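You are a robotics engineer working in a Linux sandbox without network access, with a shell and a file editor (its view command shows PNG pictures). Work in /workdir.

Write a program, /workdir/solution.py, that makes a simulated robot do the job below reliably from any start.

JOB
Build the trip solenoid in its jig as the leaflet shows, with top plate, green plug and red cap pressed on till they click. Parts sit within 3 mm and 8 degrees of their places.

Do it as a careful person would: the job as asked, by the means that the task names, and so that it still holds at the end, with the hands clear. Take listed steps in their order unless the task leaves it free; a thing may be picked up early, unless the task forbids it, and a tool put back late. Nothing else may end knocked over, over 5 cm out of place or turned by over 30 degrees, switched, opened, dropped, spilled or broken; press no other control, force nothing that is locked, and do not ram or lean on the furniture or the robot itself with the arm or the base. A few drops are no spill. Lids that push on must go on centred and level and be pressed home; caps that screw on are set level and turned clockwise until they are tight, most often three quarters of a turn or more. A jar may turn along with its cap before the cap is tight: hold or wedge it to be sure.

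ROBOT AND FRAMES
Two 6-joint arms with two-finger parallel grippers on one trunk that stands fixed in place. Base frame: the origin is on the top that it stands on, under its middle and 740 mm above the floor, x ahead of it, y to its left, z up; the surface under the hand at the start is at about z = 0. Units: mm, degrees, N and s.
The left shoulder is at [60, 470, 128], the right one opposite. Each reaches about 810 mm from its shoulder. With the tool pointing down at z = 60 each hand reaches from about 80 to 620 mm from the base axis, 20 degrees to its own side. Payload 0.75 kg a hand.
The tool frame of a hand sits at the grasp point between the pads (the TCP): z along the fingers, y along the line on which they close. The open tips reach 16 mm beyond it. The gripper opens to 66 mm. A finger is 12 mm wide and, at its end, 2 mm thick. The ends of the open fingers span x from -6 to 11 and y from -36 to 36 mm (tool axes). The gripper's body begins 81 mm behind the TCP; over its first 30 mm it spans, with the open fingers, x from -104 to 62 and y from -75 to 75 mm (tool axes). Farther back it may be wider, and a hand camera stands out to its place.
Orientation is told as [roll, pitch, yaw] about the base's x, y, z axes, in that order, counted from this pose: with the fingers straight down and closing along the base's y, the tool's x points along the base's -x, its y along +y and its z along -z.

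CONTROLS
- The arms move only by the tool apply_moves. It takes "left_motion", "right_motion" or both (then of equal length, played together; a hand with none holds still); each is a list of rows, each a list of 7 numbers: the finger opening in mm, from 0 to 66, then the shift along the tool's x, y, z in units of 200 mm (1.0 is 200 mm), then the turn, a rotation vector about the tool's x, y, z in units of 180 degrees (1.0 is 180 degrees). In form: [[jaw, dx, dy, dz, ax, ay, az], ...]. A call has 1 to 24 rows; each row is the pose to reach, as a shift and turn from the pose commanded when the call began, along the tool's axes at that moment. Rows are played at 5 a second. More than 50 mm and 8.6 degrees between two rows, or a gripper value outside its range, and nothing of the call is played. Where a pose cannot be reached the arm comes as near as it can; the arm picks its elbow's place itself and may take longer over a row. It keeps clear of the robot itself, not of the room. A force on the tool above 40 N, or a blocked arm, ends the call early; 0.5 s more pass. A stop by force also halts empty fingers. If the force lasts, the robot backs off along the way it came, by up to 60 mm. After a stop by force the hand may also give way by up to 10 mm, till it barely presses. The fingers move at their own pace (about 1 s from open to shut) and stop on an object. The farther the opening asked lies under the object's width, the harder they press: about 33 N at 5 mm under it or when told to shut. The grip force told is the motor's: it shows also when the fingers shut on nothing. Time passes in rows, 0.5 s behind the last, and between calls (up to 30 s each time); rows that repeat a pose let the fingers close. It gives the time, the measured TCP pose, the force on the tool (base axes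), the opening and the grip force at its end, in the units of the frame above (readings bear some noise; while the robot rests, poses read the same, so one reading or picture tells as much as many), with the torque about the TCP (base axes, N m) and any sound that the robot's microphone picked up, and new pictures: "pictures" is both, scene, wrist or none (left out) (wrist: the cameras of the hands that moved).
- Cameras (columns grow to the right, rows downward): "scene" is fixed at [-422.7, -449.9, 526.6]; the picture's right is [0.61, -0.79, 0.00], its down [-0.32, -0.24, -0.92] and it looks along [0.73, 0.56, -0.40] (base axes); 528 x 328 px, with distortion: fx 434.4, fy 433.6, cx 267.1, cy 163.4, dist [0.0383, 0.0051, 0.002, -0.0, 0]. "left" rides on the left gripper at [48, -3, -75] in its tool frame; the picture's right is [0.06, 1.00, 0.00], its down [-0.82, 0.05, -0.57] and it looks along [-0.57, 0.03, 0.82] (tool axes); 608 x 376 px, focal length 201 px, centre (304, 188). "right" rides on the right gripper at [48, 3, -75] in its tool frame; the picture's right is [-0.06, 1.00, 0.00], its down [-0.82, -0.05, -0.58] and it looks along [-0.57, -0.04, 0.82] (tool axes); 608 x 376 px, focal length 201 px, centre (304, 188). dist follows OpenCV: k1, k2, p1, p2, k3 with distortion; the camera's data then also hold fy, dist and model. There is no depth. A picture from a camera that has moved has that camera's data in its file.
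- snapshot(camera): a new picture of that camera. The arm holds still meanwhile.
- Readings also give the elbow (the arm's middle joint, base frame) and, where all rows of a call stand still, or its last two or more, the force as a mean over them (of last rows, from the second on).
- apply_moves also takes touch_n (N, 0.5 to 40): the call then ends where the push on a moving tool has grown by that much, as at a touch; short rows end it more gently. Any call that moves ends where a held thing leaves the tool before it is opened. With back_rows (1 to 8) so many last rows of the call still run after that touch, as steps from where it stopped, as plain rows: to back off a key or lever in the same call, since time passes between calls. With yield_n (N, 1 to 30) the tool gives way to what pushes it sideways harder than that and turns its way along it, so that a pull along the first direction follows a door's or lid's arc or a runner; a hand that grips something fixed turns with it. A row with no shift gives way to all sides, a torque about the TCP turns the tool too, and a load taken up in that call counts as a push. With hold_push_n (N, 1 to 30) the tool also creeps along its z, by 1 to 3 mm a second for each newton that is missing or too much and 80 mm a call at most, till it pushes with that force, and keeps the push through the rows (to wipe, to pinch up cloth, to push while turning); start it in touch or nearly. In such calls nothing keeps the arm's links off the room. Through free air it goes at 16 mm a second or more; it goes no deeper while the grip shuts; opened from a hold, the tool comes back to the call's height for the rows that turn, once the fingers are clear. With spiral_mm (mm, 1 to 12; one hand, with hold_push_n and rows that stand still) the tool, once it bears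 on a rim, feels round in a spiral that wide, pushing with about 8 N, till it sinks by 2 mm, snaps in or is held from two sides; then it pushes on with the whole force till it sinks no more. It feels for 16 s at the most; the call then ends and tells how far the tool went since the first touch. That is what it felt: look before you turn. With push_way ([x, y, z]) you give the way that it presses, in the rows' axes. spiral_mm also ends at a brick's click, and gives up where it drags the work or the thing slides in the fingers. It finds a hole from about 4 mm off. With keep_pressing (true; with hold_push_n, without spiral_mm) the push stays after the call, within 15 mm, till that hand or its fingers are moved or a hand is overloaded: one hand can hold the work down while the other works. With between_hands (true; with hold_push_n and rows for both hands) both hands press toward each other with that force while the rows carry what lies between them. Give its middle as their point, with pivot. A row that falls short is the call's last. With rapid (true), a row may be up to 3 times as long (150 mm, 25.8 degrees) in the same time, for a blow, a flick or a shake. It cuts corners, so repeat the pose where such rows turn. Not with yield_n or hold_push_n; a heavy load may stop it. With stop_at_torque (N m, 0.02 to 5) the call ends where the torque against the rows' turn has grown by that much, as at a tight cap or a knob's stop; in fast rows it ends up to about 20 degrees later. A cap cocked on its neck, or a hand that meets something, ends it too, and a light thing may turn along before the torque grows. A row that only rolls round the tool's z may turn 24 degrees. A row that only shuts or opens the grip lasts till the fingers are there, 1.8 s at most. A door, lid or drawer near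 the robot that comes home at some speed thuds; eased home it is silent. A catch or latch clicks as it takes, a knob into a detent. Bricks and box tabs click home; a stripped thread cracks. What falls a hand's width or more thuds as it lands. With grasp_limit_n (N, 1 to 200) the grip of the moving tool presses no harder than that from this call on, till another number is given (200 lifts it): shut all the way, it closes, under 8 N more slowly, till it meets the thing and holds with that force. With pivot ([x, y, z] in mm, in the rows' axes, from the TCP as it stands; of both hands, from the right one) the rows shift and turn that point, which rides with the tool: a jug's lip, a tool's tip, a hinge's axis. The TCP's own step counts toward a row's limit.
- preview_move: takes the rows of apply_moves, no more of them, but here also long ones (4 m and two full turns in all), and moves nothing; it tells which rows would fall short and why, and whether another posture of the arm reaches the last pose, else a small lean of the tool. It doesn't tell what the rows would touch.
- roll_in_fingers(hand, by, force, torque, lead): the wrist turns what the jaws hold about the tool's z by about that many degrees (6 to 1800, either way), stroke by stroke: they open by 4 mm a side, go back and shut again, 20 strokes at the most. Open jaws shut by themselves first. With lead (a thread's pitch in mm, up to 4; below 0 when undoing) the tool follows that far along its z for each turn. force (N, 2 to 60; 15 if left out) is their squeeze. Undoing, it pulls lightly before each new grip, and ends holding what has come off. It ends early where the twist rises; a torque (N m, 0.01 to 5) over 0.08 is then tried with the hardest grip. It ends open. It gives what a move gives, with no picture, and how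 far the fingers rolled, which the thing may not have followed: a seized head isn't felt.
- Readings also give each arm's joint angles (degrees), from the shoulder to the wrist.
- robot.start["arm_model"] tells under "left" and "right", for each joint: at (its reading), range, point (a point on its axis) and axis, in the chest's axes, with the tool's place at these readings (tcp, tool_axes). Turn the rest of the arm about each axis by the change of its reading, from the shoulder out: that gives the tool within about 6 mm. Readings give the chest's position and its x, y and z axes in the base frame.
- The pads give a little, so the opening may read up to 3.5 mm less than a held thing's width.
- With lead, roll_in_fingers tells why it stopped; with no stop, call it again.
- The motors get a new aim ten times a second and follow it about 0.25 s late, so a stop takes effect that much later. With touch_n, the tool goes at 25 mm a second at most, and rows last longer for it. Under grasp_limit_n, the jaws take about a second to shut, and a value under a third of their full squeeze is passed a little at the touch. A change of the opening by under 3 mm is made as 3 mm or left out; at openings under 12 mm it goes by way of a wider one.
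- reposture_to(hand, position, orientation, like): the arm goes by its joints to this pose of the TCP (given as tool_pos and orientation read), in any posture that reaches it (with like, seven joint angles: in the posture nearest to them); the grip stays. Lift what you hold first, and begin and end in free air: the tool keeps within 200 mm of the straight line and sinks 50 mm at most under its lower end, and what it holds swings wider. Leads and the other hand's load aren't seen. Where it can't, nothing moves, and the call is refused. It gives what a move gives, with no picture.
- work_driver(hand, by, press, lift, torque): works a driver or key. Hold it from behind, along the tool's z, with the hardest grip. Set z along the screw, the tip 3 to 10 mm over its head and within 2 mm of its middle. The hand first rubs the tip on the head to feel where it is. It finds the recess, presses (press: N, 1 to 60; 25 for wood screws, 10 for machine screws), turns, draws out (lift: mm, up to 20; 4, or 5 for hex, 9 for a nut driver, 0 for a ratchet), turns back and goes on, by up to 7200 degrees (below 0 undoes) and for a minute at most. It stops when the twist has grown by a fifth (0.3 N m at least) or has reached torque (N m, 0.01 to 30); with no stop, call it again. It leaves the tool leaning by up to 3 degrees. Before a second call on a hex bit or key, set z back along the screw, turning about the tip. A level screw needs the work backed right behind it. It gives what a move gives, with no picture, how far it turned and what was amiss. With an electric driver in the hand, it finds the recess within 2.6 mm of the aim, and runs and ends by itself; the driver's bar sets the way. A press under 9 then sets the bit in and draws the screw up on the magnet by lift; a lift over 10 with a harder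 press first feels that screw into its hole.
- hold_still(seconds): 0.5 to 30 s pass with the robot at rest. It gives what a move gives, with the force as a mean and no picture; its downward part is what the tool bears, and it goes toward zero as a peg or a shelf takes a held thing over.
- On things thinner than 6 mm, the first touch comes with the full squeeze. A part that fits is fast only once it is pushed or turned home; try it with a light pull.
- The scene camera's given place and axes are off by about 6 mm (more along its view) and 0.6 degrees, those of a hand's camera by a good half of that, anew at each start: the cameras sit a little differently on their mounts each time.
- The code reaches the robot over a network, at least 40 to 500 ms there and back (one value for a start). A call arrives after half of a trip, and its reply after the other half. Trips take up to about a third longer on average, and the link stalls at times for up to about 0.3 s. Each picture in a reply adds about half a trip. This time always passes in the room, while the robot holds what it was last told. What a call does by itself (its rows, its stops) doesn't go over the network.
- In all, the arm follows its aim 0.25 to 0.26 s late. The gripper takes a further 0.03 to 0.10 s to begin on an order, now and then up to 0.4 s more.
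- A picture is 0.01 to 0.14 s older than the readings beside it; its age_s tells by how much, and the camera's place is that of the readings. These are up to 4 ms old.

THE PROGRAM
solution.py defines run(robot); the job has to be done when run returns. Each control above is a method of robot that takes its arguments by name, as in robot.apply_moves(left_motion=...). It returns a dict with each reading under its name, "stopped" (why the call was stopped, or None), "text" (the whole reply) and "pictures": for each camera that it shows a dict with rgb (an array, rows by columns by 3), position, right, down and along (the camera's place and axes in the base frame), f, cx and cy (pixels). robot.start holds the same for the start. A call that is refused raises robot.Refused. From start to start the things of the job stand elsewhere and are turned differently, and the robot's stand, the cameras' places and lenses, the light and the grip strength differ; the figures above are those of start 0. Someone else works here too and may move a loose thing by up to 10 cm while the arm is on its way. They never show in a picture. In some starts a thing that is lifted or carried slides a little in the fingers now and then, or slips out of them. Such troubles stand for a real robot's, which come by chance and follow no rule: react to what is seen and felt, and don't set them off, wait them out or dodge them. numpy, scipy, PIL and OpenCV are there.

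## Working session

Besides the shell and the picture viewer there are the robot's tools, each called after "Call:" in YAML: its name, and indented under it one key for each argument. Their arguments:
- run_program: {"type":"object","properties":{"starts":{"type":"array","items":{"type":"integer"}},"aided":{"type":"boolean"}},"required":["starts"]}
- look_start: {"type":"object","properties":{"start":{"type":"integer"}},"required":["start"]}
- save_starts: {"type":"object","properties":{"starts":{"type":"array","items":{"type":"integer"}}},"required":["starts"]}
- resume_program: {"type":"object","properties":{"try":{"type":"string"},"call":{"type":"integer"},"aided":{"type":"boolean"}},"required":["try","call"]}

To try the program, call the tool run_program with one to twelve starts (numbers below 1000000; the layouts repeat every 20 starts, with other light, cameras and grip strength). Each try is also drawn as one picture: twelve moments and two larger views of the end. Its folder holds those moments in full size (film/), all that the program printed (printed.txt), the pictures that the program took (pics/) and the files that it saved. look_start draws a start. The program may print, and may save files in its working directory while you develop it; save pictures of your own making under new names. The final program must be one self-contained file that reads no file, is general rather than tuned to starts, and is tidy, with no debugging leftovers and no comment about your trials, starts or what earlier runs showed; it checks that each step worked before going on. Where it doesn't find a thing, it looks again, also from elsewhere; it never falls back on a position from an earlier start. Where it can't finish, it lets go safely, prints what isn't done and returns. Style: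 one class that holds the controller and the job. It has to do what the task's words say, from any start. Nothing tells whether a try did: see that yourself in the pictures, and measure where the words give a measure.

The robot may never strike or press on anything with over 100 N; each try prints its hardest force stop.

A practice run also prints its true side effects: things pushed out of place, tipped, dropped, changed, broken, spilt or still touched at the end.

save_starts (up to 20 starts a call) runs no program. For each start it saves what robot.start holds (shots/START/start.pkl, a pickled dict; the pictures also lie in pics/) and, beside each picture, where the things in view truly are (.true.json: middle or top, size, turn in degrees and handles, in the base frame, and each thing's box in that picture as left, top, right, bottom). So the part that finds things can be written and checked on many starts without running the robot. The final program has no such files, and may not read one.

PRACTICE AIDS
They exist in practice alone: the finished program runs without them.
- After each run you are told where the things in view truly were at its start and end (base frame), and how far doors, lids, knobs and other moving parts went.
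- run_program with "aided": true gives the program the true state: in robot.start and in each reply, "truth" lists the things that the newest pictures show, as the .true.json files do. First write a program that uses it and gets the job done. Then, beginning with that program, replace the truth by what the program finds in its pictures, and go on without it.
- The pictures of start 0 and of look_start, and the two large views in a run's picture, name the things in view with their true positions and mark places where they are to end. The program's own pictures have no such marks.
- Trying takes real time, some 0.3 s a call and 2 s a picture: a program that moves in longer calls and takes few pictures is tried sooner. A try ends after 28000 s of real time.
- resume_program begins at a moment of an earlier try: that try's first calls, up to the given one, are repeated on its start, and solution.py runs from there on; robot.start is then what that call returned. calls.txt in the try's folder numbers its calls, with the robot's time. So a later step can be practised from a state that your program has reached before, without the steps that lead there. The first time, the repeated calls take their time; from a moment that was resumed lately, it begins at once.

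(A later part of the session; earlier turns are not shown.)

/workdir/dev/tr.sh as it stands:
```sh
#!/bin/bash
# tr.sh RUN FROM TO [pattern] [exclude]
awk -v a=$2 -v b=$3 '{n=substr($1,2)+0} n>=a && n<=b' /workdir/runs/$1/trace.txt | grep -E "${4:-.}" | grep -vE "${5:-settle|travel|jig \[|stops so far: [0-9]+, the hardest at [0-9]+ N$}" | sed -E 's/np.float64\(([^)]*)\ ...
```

```bash
cd /workdir; ls runs/025_start15/state*; S=$(ls runs/025_start15/state_* | sed 's/.*state_//; s/.pkl//' | sort -n | tail -1); W=170 dev/tr.sh 025_start15 $S $((S+85)) . "settle|jig \[" | head -70
```

```text
runs/025_start15/state_112.pkl
runs/025_start15/state_146.pkl
runs/025_start15/state_175.pkl
runs/025_start15/state_220.pkl
runs/025_start15/state_23.pkl
runs/025_start15/state_291.pkl
runs/025_start15/state_77.pkl
[291] let_go plug truth@291 [270, -1, 43] z[32, 54] tilt0 yaw-91.0
[291] STATE cap 291 t 658.0
[291] CALIB [304.66 1.62] [0.44 -0.09 0.34 0.76 -0.15 0.78] [0.5 -0.24 0.71 -0.57 -2.82 1.59] 18
[291] PLAN cap right seats cost 2.2 tilt 0
[293] travel right [491.64 -195.85 78. ] err [4.43 -3.59 7.09]
[293] track cap [495.41 -195.53 -1.35] moved [4.52 -0.98 -1.4 0. ] score 0.72 sup 0.81/132 truth@293 [490, -197, 9] z[0, 18] tilt0 yaw-16.0
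[294] track cap [495.43 -195.66 -1.26] moved [0.03 -0.13 0.09 -0. ] score 0.80 sup 0.87/132 truth@294 [490, -197, 9] z[0, 18] tilt0 yaw-16.0
[295] track cap [495.79 -195.83 -1.91] moved [0.35 -0.16 -0.65 0. ] score 0.78 sup 0.86/132 truth@295 [490, -197, 9] z[0, 18] tilt0 yaw-16.0
[298] hold w18.9 [1.63 0.05 22.98] axis [-0.06 -0.26] d [0.14 -0. 0.01 0.01 -0.01] sup 0.88/123 slid 0.87 [0.02 0.3 0.12 -0.01] truth@298 [490, -197, 9] z[0, 18] tilt0 ya
[299] hold w18.9 [1.58 0.06 22.96] axis [-0.07 -0.26] d [-0.05 0.01 -0.02 0. -0. ] sup 0.83/121 slid 0.85 [0.11 -0.36 0.03 -0. ] truth@299 [488, -198, 38] z[29, 47] tilt1
[301] travel right [305.02 3.13 131.96] err [-1.25 1.45 0.68]
[301] hold w18.9 [1.69 0.03 22.94] axis [-0.07 -0.27] d [0.11 -0.03 -0.01 0.01 0. ] sup 0.80/123 slid 0.81 [0.21 -0.2 0.1 -0. ] truth@301 [301, -2, 119] z[109, 128] tilt1
[303] descend 105.2 to 95.2 short 5.1 xy [0.51 1.27 -0.53 0.25 -0.19] F [-2.1 -3.7 -2.9]
[308] FEEL cap [-0.28 -0.01 0.55]
[309] hold w18.9 [1.36 -0.04 23.46] axis [-0.07 -0.26] d [-0.05 -0.06 -0.03 -0. 0.01] sup 0.70/124 slid 0.79 [0.26 -0.55 0.08 -0. ] truth@309 [299, -1, 113] z[104, 122] t
[315] descend 100.5 to 94.8 short -2.0 xy [0.28 0.11 -1.51 -0.16 0.04] F [5.2 10.3 0.2]
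[315] THREAD cap 100 at 93.0 calls 7
[316] descend 92.8 to 85.3 short 4.2 xy [0.49 0.21 -1.61 -0.14 0.04] F [0.3 0.1 -0.4]
[317] descend 89.5 to 82.3 short 6.9 xy [0.76 0.46 -1.5 -0.07 0.14] F [7.1 14.9 8.7]
[318] lean 10 moved [-0.1 -0.21 -0.1 ] F [-6.7 -10.9 7.3] w 18.9
[319] lean 13 moved [0.11 -0.21 -0.2 ] F [2.4 5.9 18.5] w 18.9
[320] lean 16 moved [-0.16 -0.47 -0.43] F [-2.1 -4.1 17.4] w 18.9
[321] lean 19 moved [-0.46 -0.59 -1.83] F [-6. -10.4 15.9] w 18.9
[322] lean 22 moved [-0.42 -0.15 -1.61] F [3.5 6.8 22.9] w 18.9
[323] lean 25 moved [-0.33 -1.02 -6.85] F [2.7 7.2 21.7] w 18.8
[324] lean 28 moved [-0.82 -0.67 -4.74] F [3.1 5.3 23.6] w 18.4
[325] lean 31 moved [-0. 0.1 0. ] F [-1.7 -2.9 24.4] w 18.4
[326] lean 34 moved [0. -0.2 -0. ] F [5.9 10. 29.8] w 16.9
[327] lean 37 moved [0.13 -0.14 -0. ] F [-1.7 -2.8 29.6] w 16.8
[327] advance SETBACK the cap does not click
[332] travel right [491.68 -195.64 78.52] err [-0.23 -0.02 -1.79]
[332] hold w16.8 [1.57 -0.02 23.53] axis [-0.06 -0.26] d [0.21 0.02 0.07 -0.01 0. ] sup 0.27/96 slid 0.27 [0.01 0.44 -0.01 0.01] truth@332 [487, -197, 86] z[76, 95] tilt4
[335] descend 4.7 to -4.4 short -1.9 xy [-1.33 0.17 -0.15 0.35 0.21] F [2. 1.9 -2.1]
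[336] descend -6.3 to -7.4 short -0.8 xy [-0.47 -0.13 -0.18 0.22 0.01] F [0. 1.1 -1.5]
[337] descend -8.3 to -10.4 short 2.1 xy [-0.15 0.97 0.09 0.15 0.21] F [2. 2. -0.7]
[338] descend -8.4 to -13.4 short 5.0 xy [0.37 0.64 0. 0.1 0.21] F [-1.8 -0.3 -0.7]
[341] let_go cap truth@341 [491, -194, 9] z[0, 18] tilt0 yaw-13.0
[341] track cap [496.8 -191.85 -1.25] moved [5.55 2.07 -1.3 -0. ] score 0.73 sup 0.80/132 truth@341 [491, -194, 9] z[0, 18] tilt0 yaw-13.0
[343] travel right [479.03 -239.54 49.57] err [-1.27 0.36 -1.15]
[343] EXAMINE cap [491.26 -193.91 0.05] -> [497.38 -188.91 0.05] up [-0. 0. 1.] [(0.84, 0), (0.56, 90), (0.55, 90), (0.54, 90), (0.54, 90)] truth@343 [491, -194, 9] z[0, 
[343] CALIB [304.9 1.54] [0.46 -0.07 0.31 0.77 -0.14 0.79] [0.48 -0.21 0.65 -0.59 -2.76 1.59] 19
[343] PLAN cap right seats cost 2.2 tilt 0
[345] travel right [498.13 -190.21 78. ] err [0.26 0.42 2.04]
[345] track cap [497.15 -192.15 -1.48] moved [-0.23 -3.23 -1.53 -0. ] score 0.73 sup 0.81/132 truth@345 [491, -194, 9] z[0, 18] tilt0 yaw-13.0
[346] track cap [496.78 -192.33 -1.31] moved [-0.37 -0.18 0.17 -0. ] score 0.77 sup 0.85/132 truth@346 [491, -194, 9] z[0, 18] tilt0 yaw-13.0
[347] track cap [496.91 -192.29 -1.73] moved [0.13 0.04 -0.42 -0. ] score 0.82 sup 0.91/132 truth@347 [491, -194, 9] z[0, 18] tilt0 yaw-13.0
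[351] hold w18.9 [2.07 0.13 22.13] axis [-0.46 -0.79] d [0.17 -0.03 -0.01 0.01 -0.02] sup 0.90/122 slid 0.91 [0.09 0.18 0.1 -0.02] truth@351 [491, -193, 9] z[0, 18] tilt0
[352] hold w18.9 [2.03 0.11 22.11] axis [-0.46 -0.79] d [-0.04 -0.02 -0.02 0.01 -0.01] sup 0.89/121 slid 0.90 [0.03 -0.16 0.04 -0.01] truth@352 [490, -194, 41] z[32, 51] 
[354] travel right [305.19 3.38 131.13] err [-2.07 2.52 5.92]
[354] hold w18.9 [2.13 0.12 22.11] axis [-0.47 -0.79] d [0.1 0.01 -0. 0.01 -0.01] sup 0.85/122 slid 0.87 [0.2 -0.15 0.12 -0.02] truth@354 [302, -3, 113] z[104, 122] tilt2
[357] descend 104.9 to 95.1 short 3.9 xy [0.89 2.17 -0.18 0.24 -0. ] F [5.6 9.1 2.8]
[358] descend 99.0 to 92.1 short 6.9 xy [1.15 2.51 -0.67 0.35 0.09] F [2.9 6.3 1.5]
[364] FEEL cap [0.33 0.01 -0.63]
[367] hold w18.8 [2.47 0.12 21.51] axis [-0.47 -0.79] d [0.01 -0. 0.03 -0. -0. ] sup 0.85/121 slid 0.88 [0.01 0.08 0.12 -0.02] truth@367 [300, -1, 113] z[104, 122] tilt0 
[368] descend 103.6 to 94.8 short 1.1 xy [0.6 -0.23 -0.39 -0.06 0.2 ] F [-1. -0.1 -2.4]
[368] THREAD cap 100 at 96.1 calls 4
[370] descend 94.6 to 88.8 short 2.2 xy [0.75 0.55 -0.25 0.11 0. ] F [1.6 1.5 -1.5]
[370] feed 91 at 91.2 calls 2 [0.74 0.57 -0.25 0.11 0. ] F [1.6 1.5 -1.5]
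[371] descend 91.0 to 85.3 short 6.3 xy [0.16 0.41 -0.4 0.35 -0.01] F [-5.3 -9.3 -4.2]
[372] lean 10 moved [-0.4 -0.52 -1.2 ] F [6.3 12.7 17.3] w 18.8
[373] lean 13 moved [-0.21 -0.54 0.09] F [-3.3 -6.1 11. ] w 18.8
[374] lean 16 moved [-0.37 -0.43 -0.42] F [5. 10.1 21.4] w 18.8
[375] lean 19 moved [-0. -0.21 -1.3 ] F [-4.8 -7.1 15.9] w 18.8
[376] lean 22 moved [-0.04 -0.48 -2.04] F [-5.8 -9.7 14.5] w 18.9
```

```bash
cd /workdir; cat > dev/sum.sh <<'EOF'
#!/bin/bash
for r in /workdir/runs/$1_start*; do echo -n "${r##*_start}: "; awk '/THREAD/{printf "%s%s:%s ", substr($3,1,4), $4, $NF} /lean [0-9]/{f=$3} /heard: snap/{s=1} /let_go/{if(s) printf "<%s@%s> ", $3, f; s=0; f=""} /advance SETBACK/{printf "!SB "}' $r/trace.txt | cut -c1-230; echo; done | grep -v '^$'
EOF
chmod +x dev/sum.sh; dev/sum.sh 025; grep -h "^\[23\].*cand \(spring\|core\|plunger\)" runs/021_start*/trace.txt | cut -c1-130; W=170 dev/tr.sh 025_start17 200 262 "PLAN|EXAM|SETB|let_go|cand"
```

```text
10: core16:9 spri43:2 coil73:7 coil52:8 coil36:5 plun64:2 plat100:6 plat92:3 plat73:51 <plate@16> !SB plug40:7 <plug@16> cap100:2 <cap@13> 
11: core16:7 spri43:5 !SB 
12: core16:7 spri43:3 coil73:8 coil52:2 coil36:2 plun64:4 plat100:2 plat92:8 plat73:38 <plate@25> plug40:2 <plug@19> cap100:7 <cap@16> 
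13: core16:3 spri43:2 coil73:2 coil52:4 coil36:3 coil24:57 
14: !SB core16:11 spri43:6 coil73:5 coil52:20 coil36:7 plun64:3 plat100:5 plat92:9 plat73:2 <plate@25> plug40:4 <plug@13> cap100:2 <cap@19> 
15: !SB core16:5 spri43:13 coil73:2 coil52:10 coil36:2 plun64:6 plat100:9 plat92:8 plat73:9 <plate@22> plug40:4 <plug@13> cap100:7 !SB cap100:4 !SB cap100:3 !SB cap100:8 !SB cap100:5 !SB cap100:3 !SB cap100:2 cap100:0 !SB cap100:15 !S
16: core16:7 spri43:2 coil73:37 coil52:19 coil36:12 !SB 
17: !SB core16:6 spri43:2 coil73:2 coil52:3 coil36:5 plun64:3 plat100:4 plat92:13 plat73:16 <plate@19> plug40:3 <plug@13> cap100:7 <cap@13> 
19: core16:4 !SB spri43:2 !SB coil73:4 coil52:3 coil36:7 plun64:2 plat100:5 plat92:8 plat73:3 <plate@13> plug40:3 <plug@16> cap100:2 <cap@10> 
4: !SB core16:2 spri43:2 coil73:2 coil52:3 coil36:5 plun64:5 plat100:6 plat92:11 plat73:4 <plate@22> plug40:5 <plug@13> cap100:5 <cap@13> 
8: core16:5 spri43:5 coil73:2 coil52:3 coil36:4 plun64:64 plat100:3 plat92:6 plat73:44 <plate@28> plug40:3 <plug@13> cap100:13 <cap@19> 
9: core16:3 spri43:2 coil73:4 coil52:13 coil36:13 plun64:3 plat100:7 plat92:15 plat73:2 <plate@22> plug40:2 <plug@10> cap100:3 <cap@13> 
[23] cand core [(0.79, 319, -223), (0.78, 320, -225), (0.23, -62, 177), (0.21, 368, 318)]
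[23] cand plunger [(0.7, 452, 51)]
[23] cand spring [(0.76, 447, -54), (0.75, 446, -53), (0.45, -75, -33)]
[23] cand core [(0.81, 237, -14), (0.8, 236, -15), (0.47, 718, 261), (0.24, 438, 420)]
[23] cand plunger [(0.75, 283, -135), (0.75, 285, -135), (0.75, 285, -136)]
[23] cand spring [(0.72, 326, 173), (0.72, 325, 171), (0.3, 715, 267), (0.27, 314, 137)]
[23] cand core [(0.85, 107, 66), (0.84, 108, 67), (0.61, -98, -240), (0.36, 283, -602)]
[23] cand plunger [(0.67, 127, -41), (0.67, 126, -40)]
[23] cand spring [(0.76, 198, -66), (0.75, 198, -65), (0.54, -103, -243), (0.23, 272, -39)]
[23] cand core [(0.81, 152, 105), (0.79, 152, 102), (0.3, -85, 314), (0.3, 269, -579)]
[23] cand plunger [(0.81, 296, 129), (0.8, 294, 130)]
[23] cand spring [(0.75, 339, 120), (0.74, 338, 120), (0.55, -77, 38), (0.27, 318, 289)]
[23] cand core [(0.83, 372, 35), (0.83, 372, 34), (0.32, 301, -553), (0.29, 273, -517)]
[23] cand plunger [(0.71, 353, -138), (0.71, 350, -138), (0.71, 354, -140)]
[23] cand spring [(0.75, 189, 314), (0.74, 188, 313)]
[23] cand core [(0.8, 150, -19), (0.78, 151, -20), (0.22, 275, -543)]
[23] cand plunger [(0.69, 419, 51), (0.68, 420, 50), (0.68, 415, 46), (0.65, 411, 54)]
[23] cand spring [(0.72, 410, 337), (0.72, 410, 337), (0.5, -84, -12), (0.49, 788, 249)]
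[227] let_go plate truth@227 [250, 50, 73] z[65, 81] tilt0 yaw91.0
[232] EXAMINE plug [257.31 -40.42 6.5 ] -> [258.6 -39.89 6.5 ] up [-0.24 0.97 -0. ] [(0.73, 0), (0.71, 1), (0.69, 1), (0.67, 0), (0.66, 179)] truth@232 [254, -30, 7] z[0,
[232] PLAN plug right [250. -80. 6.5] cost 18.7 tilt 20
[248] let_go plug truth@248 [239, -79, 7] z[0, 13] tilt90 yaw-90.0
[248] PLAN plug left [250. -80. 0.05] cost 12.5 tilt 40
```

```bash
cd /workdir && ls && wc -l src/* && cat src/a_geometry.py src/b_consts.py
```

```text
__pycache__
dev
pics
runs
shots
solution.py
src
start0
  238 src/a_geometry.py
   97 src/b_consts.py
  181 src/c_arms.py
  255 src/d_vision.py
  196 src/e_find.py
  103 src/f_motion.py
  104 src/g_plan.py
  211 src/h_handle.py
  120 src/i_job.py
 1505 total
"""Builds the trip solenoid in its jig, guided by the two hand cameras.

Units are millimetres and degrees. A pose is a 4 x 4 matrix, a twist is a shift followed by a
rotation vector, and a shape is a list of convex pieces and of edges.
"""
import itertools
from contextlib import suppress
from types import SimpleNamespace as Record

import cv2
import numpy as np
from scipy.optimize import least_squares
from scipy.spatial import ConvexHull
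from scipy.spatial.transform import Rotation

inv, norm = np.linalg.inv, np.linalg.norm
X, Y, Z = np.eye(3)
ORIGIN = np.zeros(3)
MAT, RED, GREEN, YELLOW, ORANGE, DARK, PALE, STEEL, MIRROR = range(9)
HIDDEN = 7


# ---------------------------------------------------------------------------------- poses

def pose(position=ORIGIN, turn=ORIGIN):
    matrix = np.eye(4)
    matrix[:3, :3] = cv2.Rodrigues(np.radians(turn, dtype=float))[0]
    matrix[:3, 3] = position
    return matrix


def turn_of(matrix):
    return np.degrees(cv2.Rodrigues(matrix[:3, :3])[0].ravel())


def carry(matrix, points):
    return np.asarray(points) @ matrix[:3, :3].T + matrix[:3, 3]


def nudged(matrix, twist, pivot):
    return pose(pivot + twist[:3], twist[3:]) @ pose(-pivot) @ matrix


def gap(start, goal, point=ORIGIN):
    """The twist from one pose to another, taken at a point that rides with them."""
    return np.r_[carry(goal, point) - carry(start, point), turn_of(goal @ inv(start))]


def angle(a, b):
    return np.degrees(np.arctan2(norm(np.cross(a, b)), np.dot(a, b)))


def swing(a, b):
    """The least rotation that takes direction a to direction b."""
    axis = np.cross(a, b)
    return pose(turn=angle(a, b) * (axis / norm(axis) if norm(axis) > 1e-9 else Y))


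def grid(x, y, z, step):
    """Points this far apart that fill a box of these half sizes."""
    axes = [np.arange(-int(half / step), int(half / step) + 1) * float(step) for half in (x, y, z)]
    return np.array(list(itertools.product(*axes)))


def cloud(xs, ys, zs, step):
    """Points at most this far apart that fill a box, its faces included."""
    axes = [np.linspace(low, high, int(np.ceil((high - low) / step)) + 1) for low, high in (xs, ys, zs)]
    return np.array(list(itertools.product(*axes)))


def hand_pose(position, yaw=0.0, pitch=0.0):
    return pose(position, yaw * Z) @ pose(turn=(180 + pitch) * Y)


# --------------------------------------------------------------------------------- shapes

def piece(corners=None, colour=None, points=(), tangents=(), barrel=None):
    planes = None
    if corners is not None:
        corners = np.array(corners, float)
        planes = np.unique(ConvexHull(corners).equations.round(6), axis=0)
    return [Record(corners=corners, planes=planes, colour=colour, barrel=barrel,
                   points=np.reshape(points, (-1, 3)), tangents=np.reshape(tangents, (-1, 3)))]


def stroke(start, end):
    length = norm(np.subtract(end, start))
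    points = np.linspace(start, end, max(3, round(length / 1.5 + 0.6)))[1:-1]
    return points, np.tile(np.subtract(end, start) / length, (len(points), 1))


def lines(*corners):
    points, tangents = zip(*map(stroke, corners, corners[1:]))
    return piece(points=np.vstack(points), tangents=np.vstack(tangents))


def circle(count):
    angles = np.arange(count) * 2 * np.pi / count
    return np.c_[np.cos(angles), np.sin(angles), np.zeros(count)]


def ring(radius, z, x=0.0, y=0.0):
    spokes = circle(max(12, int(5 * radius)))
    return piece(points=radius * spokes + (x, y, z), tangents=np.cross(Z, spokes))


def oblong(xs, ys, z):
    return lines(*[(xs[i], ys[k], z) for i, k in ((0, 0), (0, 1), (1, 1), (1, 0), (0, 0))])


def block(xs, ys, zs, colour=PALE, outline=True):
    corners = np.array(list(itertools.product(xs, ys, zs)), float)
    edges = [stroke(a, b) for a, b in itertools.combinations(corners, 2) if (a != b).sum() == 1]
    return piece(corners, colour, *(map(np.vstack, zip(*edges)) if outline else ()))


def drum(radius, zs, colour, rims=(), sides=True, x=0.0, y=0.0):
    ends = np.array([(x, y, z) for z in zs], float)
    corners = np.vstack([radius * circle(20) + end for end in ends])
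    shape = piece(corners, colour, barrel=(ends, radius) if sides else None)
    return sum((ring(radius, z, x, y) for z in rims), shape)


def tube(bore, radius, zs, colour):
    shape, spokes = piece(barrel=(np.outer(zs, Z), radius)), circle(10)
    for sides in zip(spokes, np.roll(spokes, 1, axis=0)):
        shape += piece([r * side + z * Z for r in (1.03 * bore, radius) for side in sides for z in (0, zs[1])], colour)
    return sum((ring(r, z) for r in (bore, radius) for z in zs), shape)


def placed(shape, matrix):
    back, moved = inv(matrix), []
    for item in shape:
        solid = item.planes is not None
        moved.append(Record(
            corners=carry(matrix, item.corners) if solid else None,
            planes=item.planes @ back if solid else None, colour=item.colour,
            barrel=item.barrel and (carry(matrix, item.barrel[0]), item.barrel[1]),
            points=carry(matrix, item.points), tangents=item.tangents @ matrix[:3, :3].T))
    return moved


def solids(shape):
    return [item for item in shape if item.planes is not None]


def corners_of(shape):
    return np.vstack([item.corners for item in solids(shape)])


def edges_of(shape, viewpoint):
    """Points and tangents along a shape's edges, with the outlines of its round sides."""
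    edges = [(item.points, item.tangents) for item in shape]
    for ends, radius in (item.barrel for item in shape if item.barrel):
        axis = (ends[1] - ends[0]) / norm(ends[1] - ends[0])
        across = np.cross(axis, viewpoint - ends[0])
        cosine = radius / max(norm(across), radius)
        across /= norm(across) + 1e-9
        for side in (1, -1):
            spoke = cosine * np.cross(across, axis) + side * np.sqrt(1 - cosine ** 2) * across
            edges.append(stroke(*(ends + radius * spoke)))
    return map(np.vstack, zip(*edges))


def first_hit(shape, viewpoint, rays, shrink=0.0):
    """How far along each ray the shape is met, in ray lengths, and its colour there."""
    depth, colour = np.full(len(rays), np.inf), np.full(len(rays), MAT)
    for item in solids(shape):
        slope = item.planes[:, :3] @ rays.T + 1e-12
        reach = -(item.planes @ np.r_[viewpoint, 1] + shrink)[:, None] / slope
        enter = np.where(slope < 0, reach, 0).max(0)
        hit = (enter < np.where(slope > 0, reach, np.inf).min(0)) & (enter < depth)
        depth[hit], colour[hit] = enter[hit], item.colour
    return depth, colour


def distance(shape, points):
    """A lower bound on the distance of the nearest point from the shape."""
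    return min(((item.planes[:, :3] @ points.T + item.planes[:, 3:]).max(0).min()
                for item in solids(shape)), default=np.inf)


def base_shape():
    """The jig's base. Its origin is on the table under the solenoid's axis."""
    shape = block((-53.3, 36.2), (-57, 57), (-0.6, 8), ORANGE)
    for side in (1, -1):
        for xs in ((-51.1, -27.5), (9, 33.9)):
            shape += block(xs, (28.5 * side, 36.5 * side), (8, 19.2))
        for xs in ((-51.1, -43.5), (26.45, 33.9)):
            shape += block(xs, (13.3 * side, 28.5 * side), (8, 19.2))
        for x in (-39.15, 20.8):
            shape += ring(5.7, 9, x, 48 * side)
            shape += drum(4.8, (9, 13), DARK, sides=False, x=x, y=48 * side)
    return shape


def yoke_shape():
    """The yoke as it lies in the jig, with its lip at -x."""
    shape = (block((-41.7, 21), (-27, 27), (8.3, 16), outline=False)
             + block((21.3, 25.45), (-21.7, 21.7), (16, 22)) + ring(13.2, 16))
    for z in (8.3, 16):
        shape += lines((-21, -27, z), (-41.7, -27, z), (-41.7, 27, z), (-21, 27, z))
    for side in (1, -1):
        wall = (21.7 * side, 27 * side)
        shape += block((-20.9, 20.9), wall, (16, 63.3)) + block((-7, 7), wall, (62, 70.9))
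        shape += ring(2.25, 16, -32.85, 20 * side)
    return shape


def finger_shape():
    """The finger at +y of the tool frame when the hand is shut."""
    hull = [(x, y, 16.4) for x in (-2.6, 7.2) for y in (-0.2, 2.6)]
    hull += [(-25.6, 6, -46.6), (19, 5, -38.6), (17.2, 23, -28.3), (-20, 23, -28.3),
             (-28, 8, -70), (21, 8, -70), (-28, 48, -70), (21, 48, -62)]
    return (piece(hull, DARK)
            + lines((3.2, 0.02, 16.15), (-2.16, 0.06, 16.26), (-25.01, 6.43, -46.59))
            + lines((7.8, 2.3, 15.3), (16.56, 21.57, -28.32))
            + lines((5.64, 6.25, -38.68), (13.3, 7.28, -47.07))
            + lines((10.99, 8.09, -55.13), (-2.02, 7.79, -55.22)))


def fingers(width):
    shape = placed(FINGER, pose(width / 2 * Y))
    return shape + placed(shape, np.diag([1.0, -1, 1, 1]))


def finger_points(width):
    points = FINGER_POINTS + width / 2 * Y
    return np.vstack([points, points * (1, -1, 1)])


BASE, YOKE = base_shape(), yoke_shape()
JIG = BASE + YOKE
FINGER = finger_shape()
FINGER_POINTS = np.vstack([cloud((-2.6 - 0.365 * up, 7.2 + 0.21 * up), (0, 2.6 + 0.46 * up), (16.4 - up,) * 2, 3 + up / 8)
                           for up in range(0, 86, 4)])
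HAND_POINTS = np.vstack([cloud((-35, 35), (-75, 75), (-130, -75), 14), cloud((-104, -35), (-25, 25), (-135, -81), 14),
                         cloud((30, 62), (-20, 20), (-95, -65), 14), cloud((-40, 40), (-40, 40), (-240, -130), 20)])
LEAFLET = piece([(x, y, z) for x, z in ((0, 0), (-4, 6), (128, 268), (140, 268), (200, 0)) for y in (-212, 212)], PALE)
POLE = (drum(50, (0, 75), DARK)
        + piece(np.vstack([42 * circle(12) + 75 * Z, 30 * circle(12) + (-130, 0, 600)]), DARK))


def spot(radius, z, colour, y=0.0):
    """A round hole or mark in a face."""
    return drum(radius, (z - 0.05, z + 0.05), colour, (z,), False, y=y)


def patch(xs, ys, z, colour=DARK):
    """An oblong hole in a face."""
    return block(xs, ys, (z - 0.05, z + 0.05), colour, False) + oblong(xs, ys, z)


def plug_shape():
    foot, top = (np.array([(1, 1, 1), (1, -1, 1), (-1, -1, 1), (-1, 1, 1), (1, 1, 1)]) * corner
                 for corner in ((6.5, 11, 0), (5.85, 10.9, 21.8)))
    shape = piece(np.vstack([foot, top]), GREEN) + lines(*foot) + lines(*top) + patch((-3.9, 3.9), (-8.5, 8.5), 0, GREEN)
    return sum((*map(lines, foot[1:], top[1:]), spot(2.95, 22, MIRROR, -5), spot(2.95, 22, MIRROR, 5)), shape)


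def grips(width, z, depth, pitches, yaws=(0,)):
    """Tool poses in a part's frame that put the fingertips this far past the point z on its axis."""
    return [Record(width=width, tool=hand_pose(z * Z, yaw, pitch) @ pose((-1.5, 0, depth - 16.2)))
            for yaw in yaws for pitch in pitches]


LEANING = (-20, 20)
TURNING = (-140, -130, -90, -50, -40, 40, 50, 90, 130, 140)

# The parts in the leaflet's order. A part's frame has the jig's axes when the part is seated, and
# its origin in the middle of its foot.
#   key: colours, place in the part and area of the patch that it is found by
#   turns: how many turns about its axis leave it alike (0: round)
#   rests: which of its directions can point down on the table, the usual one first
#   gates: heights in the jig at which its foot has to find an opening
#   seating, moving: the grips for putting it in, and further ones for moving and turning it
PARTS = {part.name: part for part in (
    Record(name="core", seat=pose(12 * Z), gates=[16], hover=76, clicks=False, felt=True, turns=0,
           key=([DARK], 12 * Z, (300, 1400)), rests=[-Z, (0.97, 0, 0.24)],
           seating=grips(16, 19, 6, [0]), moving=grips(16, 19, 6, LEANING) + grips(16, 15, 3, TURNING),
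           shape=drum(13.05, (0, 2.7), DARK, (2.7,), False) + drum(8, (2.7, 23.3), DARK, (23.3,)) + drum(4, (23.3, 29.7), DARK, (29.7,))),
    Record(name="spring", seat=pose(36 * Z), gates=[43], hover=76, clicks=False, felt=True, turns=0,
           key=([DARK, PALE], 8 * Z, (50, 520)), rests=[-Z, X],
           seating=grips(14, 10, 4, [0]), moving=grips(14, 10, 4, LEANING) + grips(14, 9, 2, TURNING),
           shape=tube(4.85, 6.8, (1.15, 14.7), STEEL)),
    Record(name="coil", seat=pose(16 * Z), gates=[73, 52, 36], hover=82, clicks=False, felt=False, turns=1,
           key=([YELLOW, ORANGE, RED], 30 * Z, (100, 2200)), rests=[-Z, X, Y, -Y, Z, (-0.93, 0, 0.37)],
           seating=grips(42, 34, 6, [0], (-90, 90)),
           moving=grips(42, 36, 6, LEANING + (0,), (0, 90, 180, 270)) + grips(42, 30, 4, TURNING, (0, 90, 180, 270)),
           shape=block((-21, 21), (-21, 21), (0, 3)) + block((-21, 21), (-21, 21), (45, 48))
           + drum(19, (3, 15), ORANGE) + drum(19.2, (15, 33), YELLOW, (15, 33)) + drum(19, (33, 45), ORANGE)
           + spot(8.4, 48, ORANGE) + spot(8.4, 0, ORANGE)
           + block((-38.8, -21), (-11.9, 11.9), (0, 16.2)) + block((-33.8, -26.8), (-7.9, 7.9), (16.2, 22.5), DARK)),
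    Record(name="plunger", seat=pose(52 * Z), gates=[64], hover=80, clicks=False, felt=True, turns=0,
           key=([YELLOW], 35 * Z, (40, 600)), rests=[-Z, X],
           seating=grips(10, 40, 8, [0]), moving=grips(10, 40, 8, LEANING) + grips(16, 14, 3, TURNING),
           shape=drum(7.75, (0, 18.8), MIRROR, (1, 18.8)) + drum(4.9, (18.8, 46.5), YELLOW, (46.5,))
           + drum(3.85, (46.5, 48.2), YELLOW, (48.2,), False)),
    Record(name="plate", seat=pose(65 * Z), gates=[100, 92, 73], hover=109, clicks=True, felt=False, turns=2,
           key=([YELLOW], 14 * Z, (200, 1000)), rests=[-Z, Z],
           seating=grips(25.6, 13, 3.5, [0], range(0, 180, 30)), moving=grips(25.6, 13, 2.5, LEANING, range(0, 180, 30)),
           shape=block((-21, 21), (-33, 33), (0, 8), outline=False) + drum(12.7, (8, 16.2), YELLOW, (8, 16.2))
           + oblong((-21, 21), (-33, 33), 8) + oblong((-20.4, 20.4), (-32.4, 32.4), 0)
           + spot(5.5, 16.2, DARK) + spot(5.5, 0, DARK)
           + sum((patch((-7.5, 7.5), ys, z) for ys in ((-27.6, -21.4), (21.4, 27.6)) for z in (0, 8)), [])),
    Record(name="plug", seat=pose((-30.4, 0, 32)), gates=[39.8], hover=52, clicks=True, felt=True, turns=2,
           key=([GREEN], 11 * Z, (200, 1200)), rests=[X, -Z, Z, Y],
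           seating=grips(22, 14, 4, [-25]), moving=grips(22, 13, 2, TURNING + LEANING + (0, 70, -70, 110, -110)),
           shape=plug_shape()),
    Record(name="cap", seat=pose(90 * Z), gates=[100], hover=109, clicks=True, felt=True, turns=0,
           key=([RED], 10 * Z, (180, 900)), rests=[-Z, X, Z],
           seating=grips(20, 11, 4, [0]), moving=grips(20, 11, 4, LEANING) + grips(20, 9, 2, TURNING),
           shape=drum(9.9, (0, 15.4), RED, (0.4, 15.4)) + drum(8.1, (15.4, 18.3), RED, (18.3,), False) + spot(5.4, 0, DARK)))}

OPEN = 66.0
PADS = np.array([2.0, 0, 12])
PECKS = [0.45 * np.sqrt(k) * np.array([np.cos(2.4 * k), np.sin(2.4 * k), 0]) for k in (0, *range(26))]
JOINT_RANGE = np.array([[-170, -90, 22, -150, 10, -170], [170, 79, 163, 150, 123, 170]])
FRICTION = np.array([0.1, 1.1, 0.27, 0.08, 0.1, 0.12])  # degrees of lead at which a joint moves
SCATTER = np.array([0.06, 0.14, 0.14, 0.09, 0.17, 0.08])  # degrees by which it misses its mark
STIFFNESS = np.array([2.7, 3.8, 4.0, 0.9, 1.1, 0.22])  # N m for each further degree
MAP_ORIGIN, MAP_SIZE = np.array([300, 900]), np.array([1200, 1800])

MAT_TONE = np.array([0.645, 0.73, 0.805], "f4")
# Rows: the colour that a surface has. Columns: the class that its pixels may be given.
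RESEMBLANCE = np.array([
    [1.0, 0.0, 0.0, 0.0, 0.0, 0.1, 0.3, 0.0],
    [0.0, 1.0, 0.0, 0.0, 0.4, 0.2, 0.1, 0.0],
    [0.0, 0.0, 1.0, 0.1, 0.0, 0.3, 0.0, 0.0],
    [0.0, 0.0, 0.2, 1.0, 0.6, 0.3, 0.3, 0.0],
    [0.0, 0.9, 0.0, 0.6, 1.0, 0.8, 0.2, 0.0],
    [0.1, 0.3, 0.3, 0.1, 0.1, 1.0, 0.2, 0.0],
    [0.3, 0.0, 0.0, 0.3, 0.2, 0.3, 1.0, 0.0],
    [0.1, 0.0, 0.0, 0.1, 0.1, 0.9, 1.0, 0.0],
    [0.8, 0.0, 0.0, 0.2, 0.1, 0.8, 1.0, 0.0]], "f4")
```

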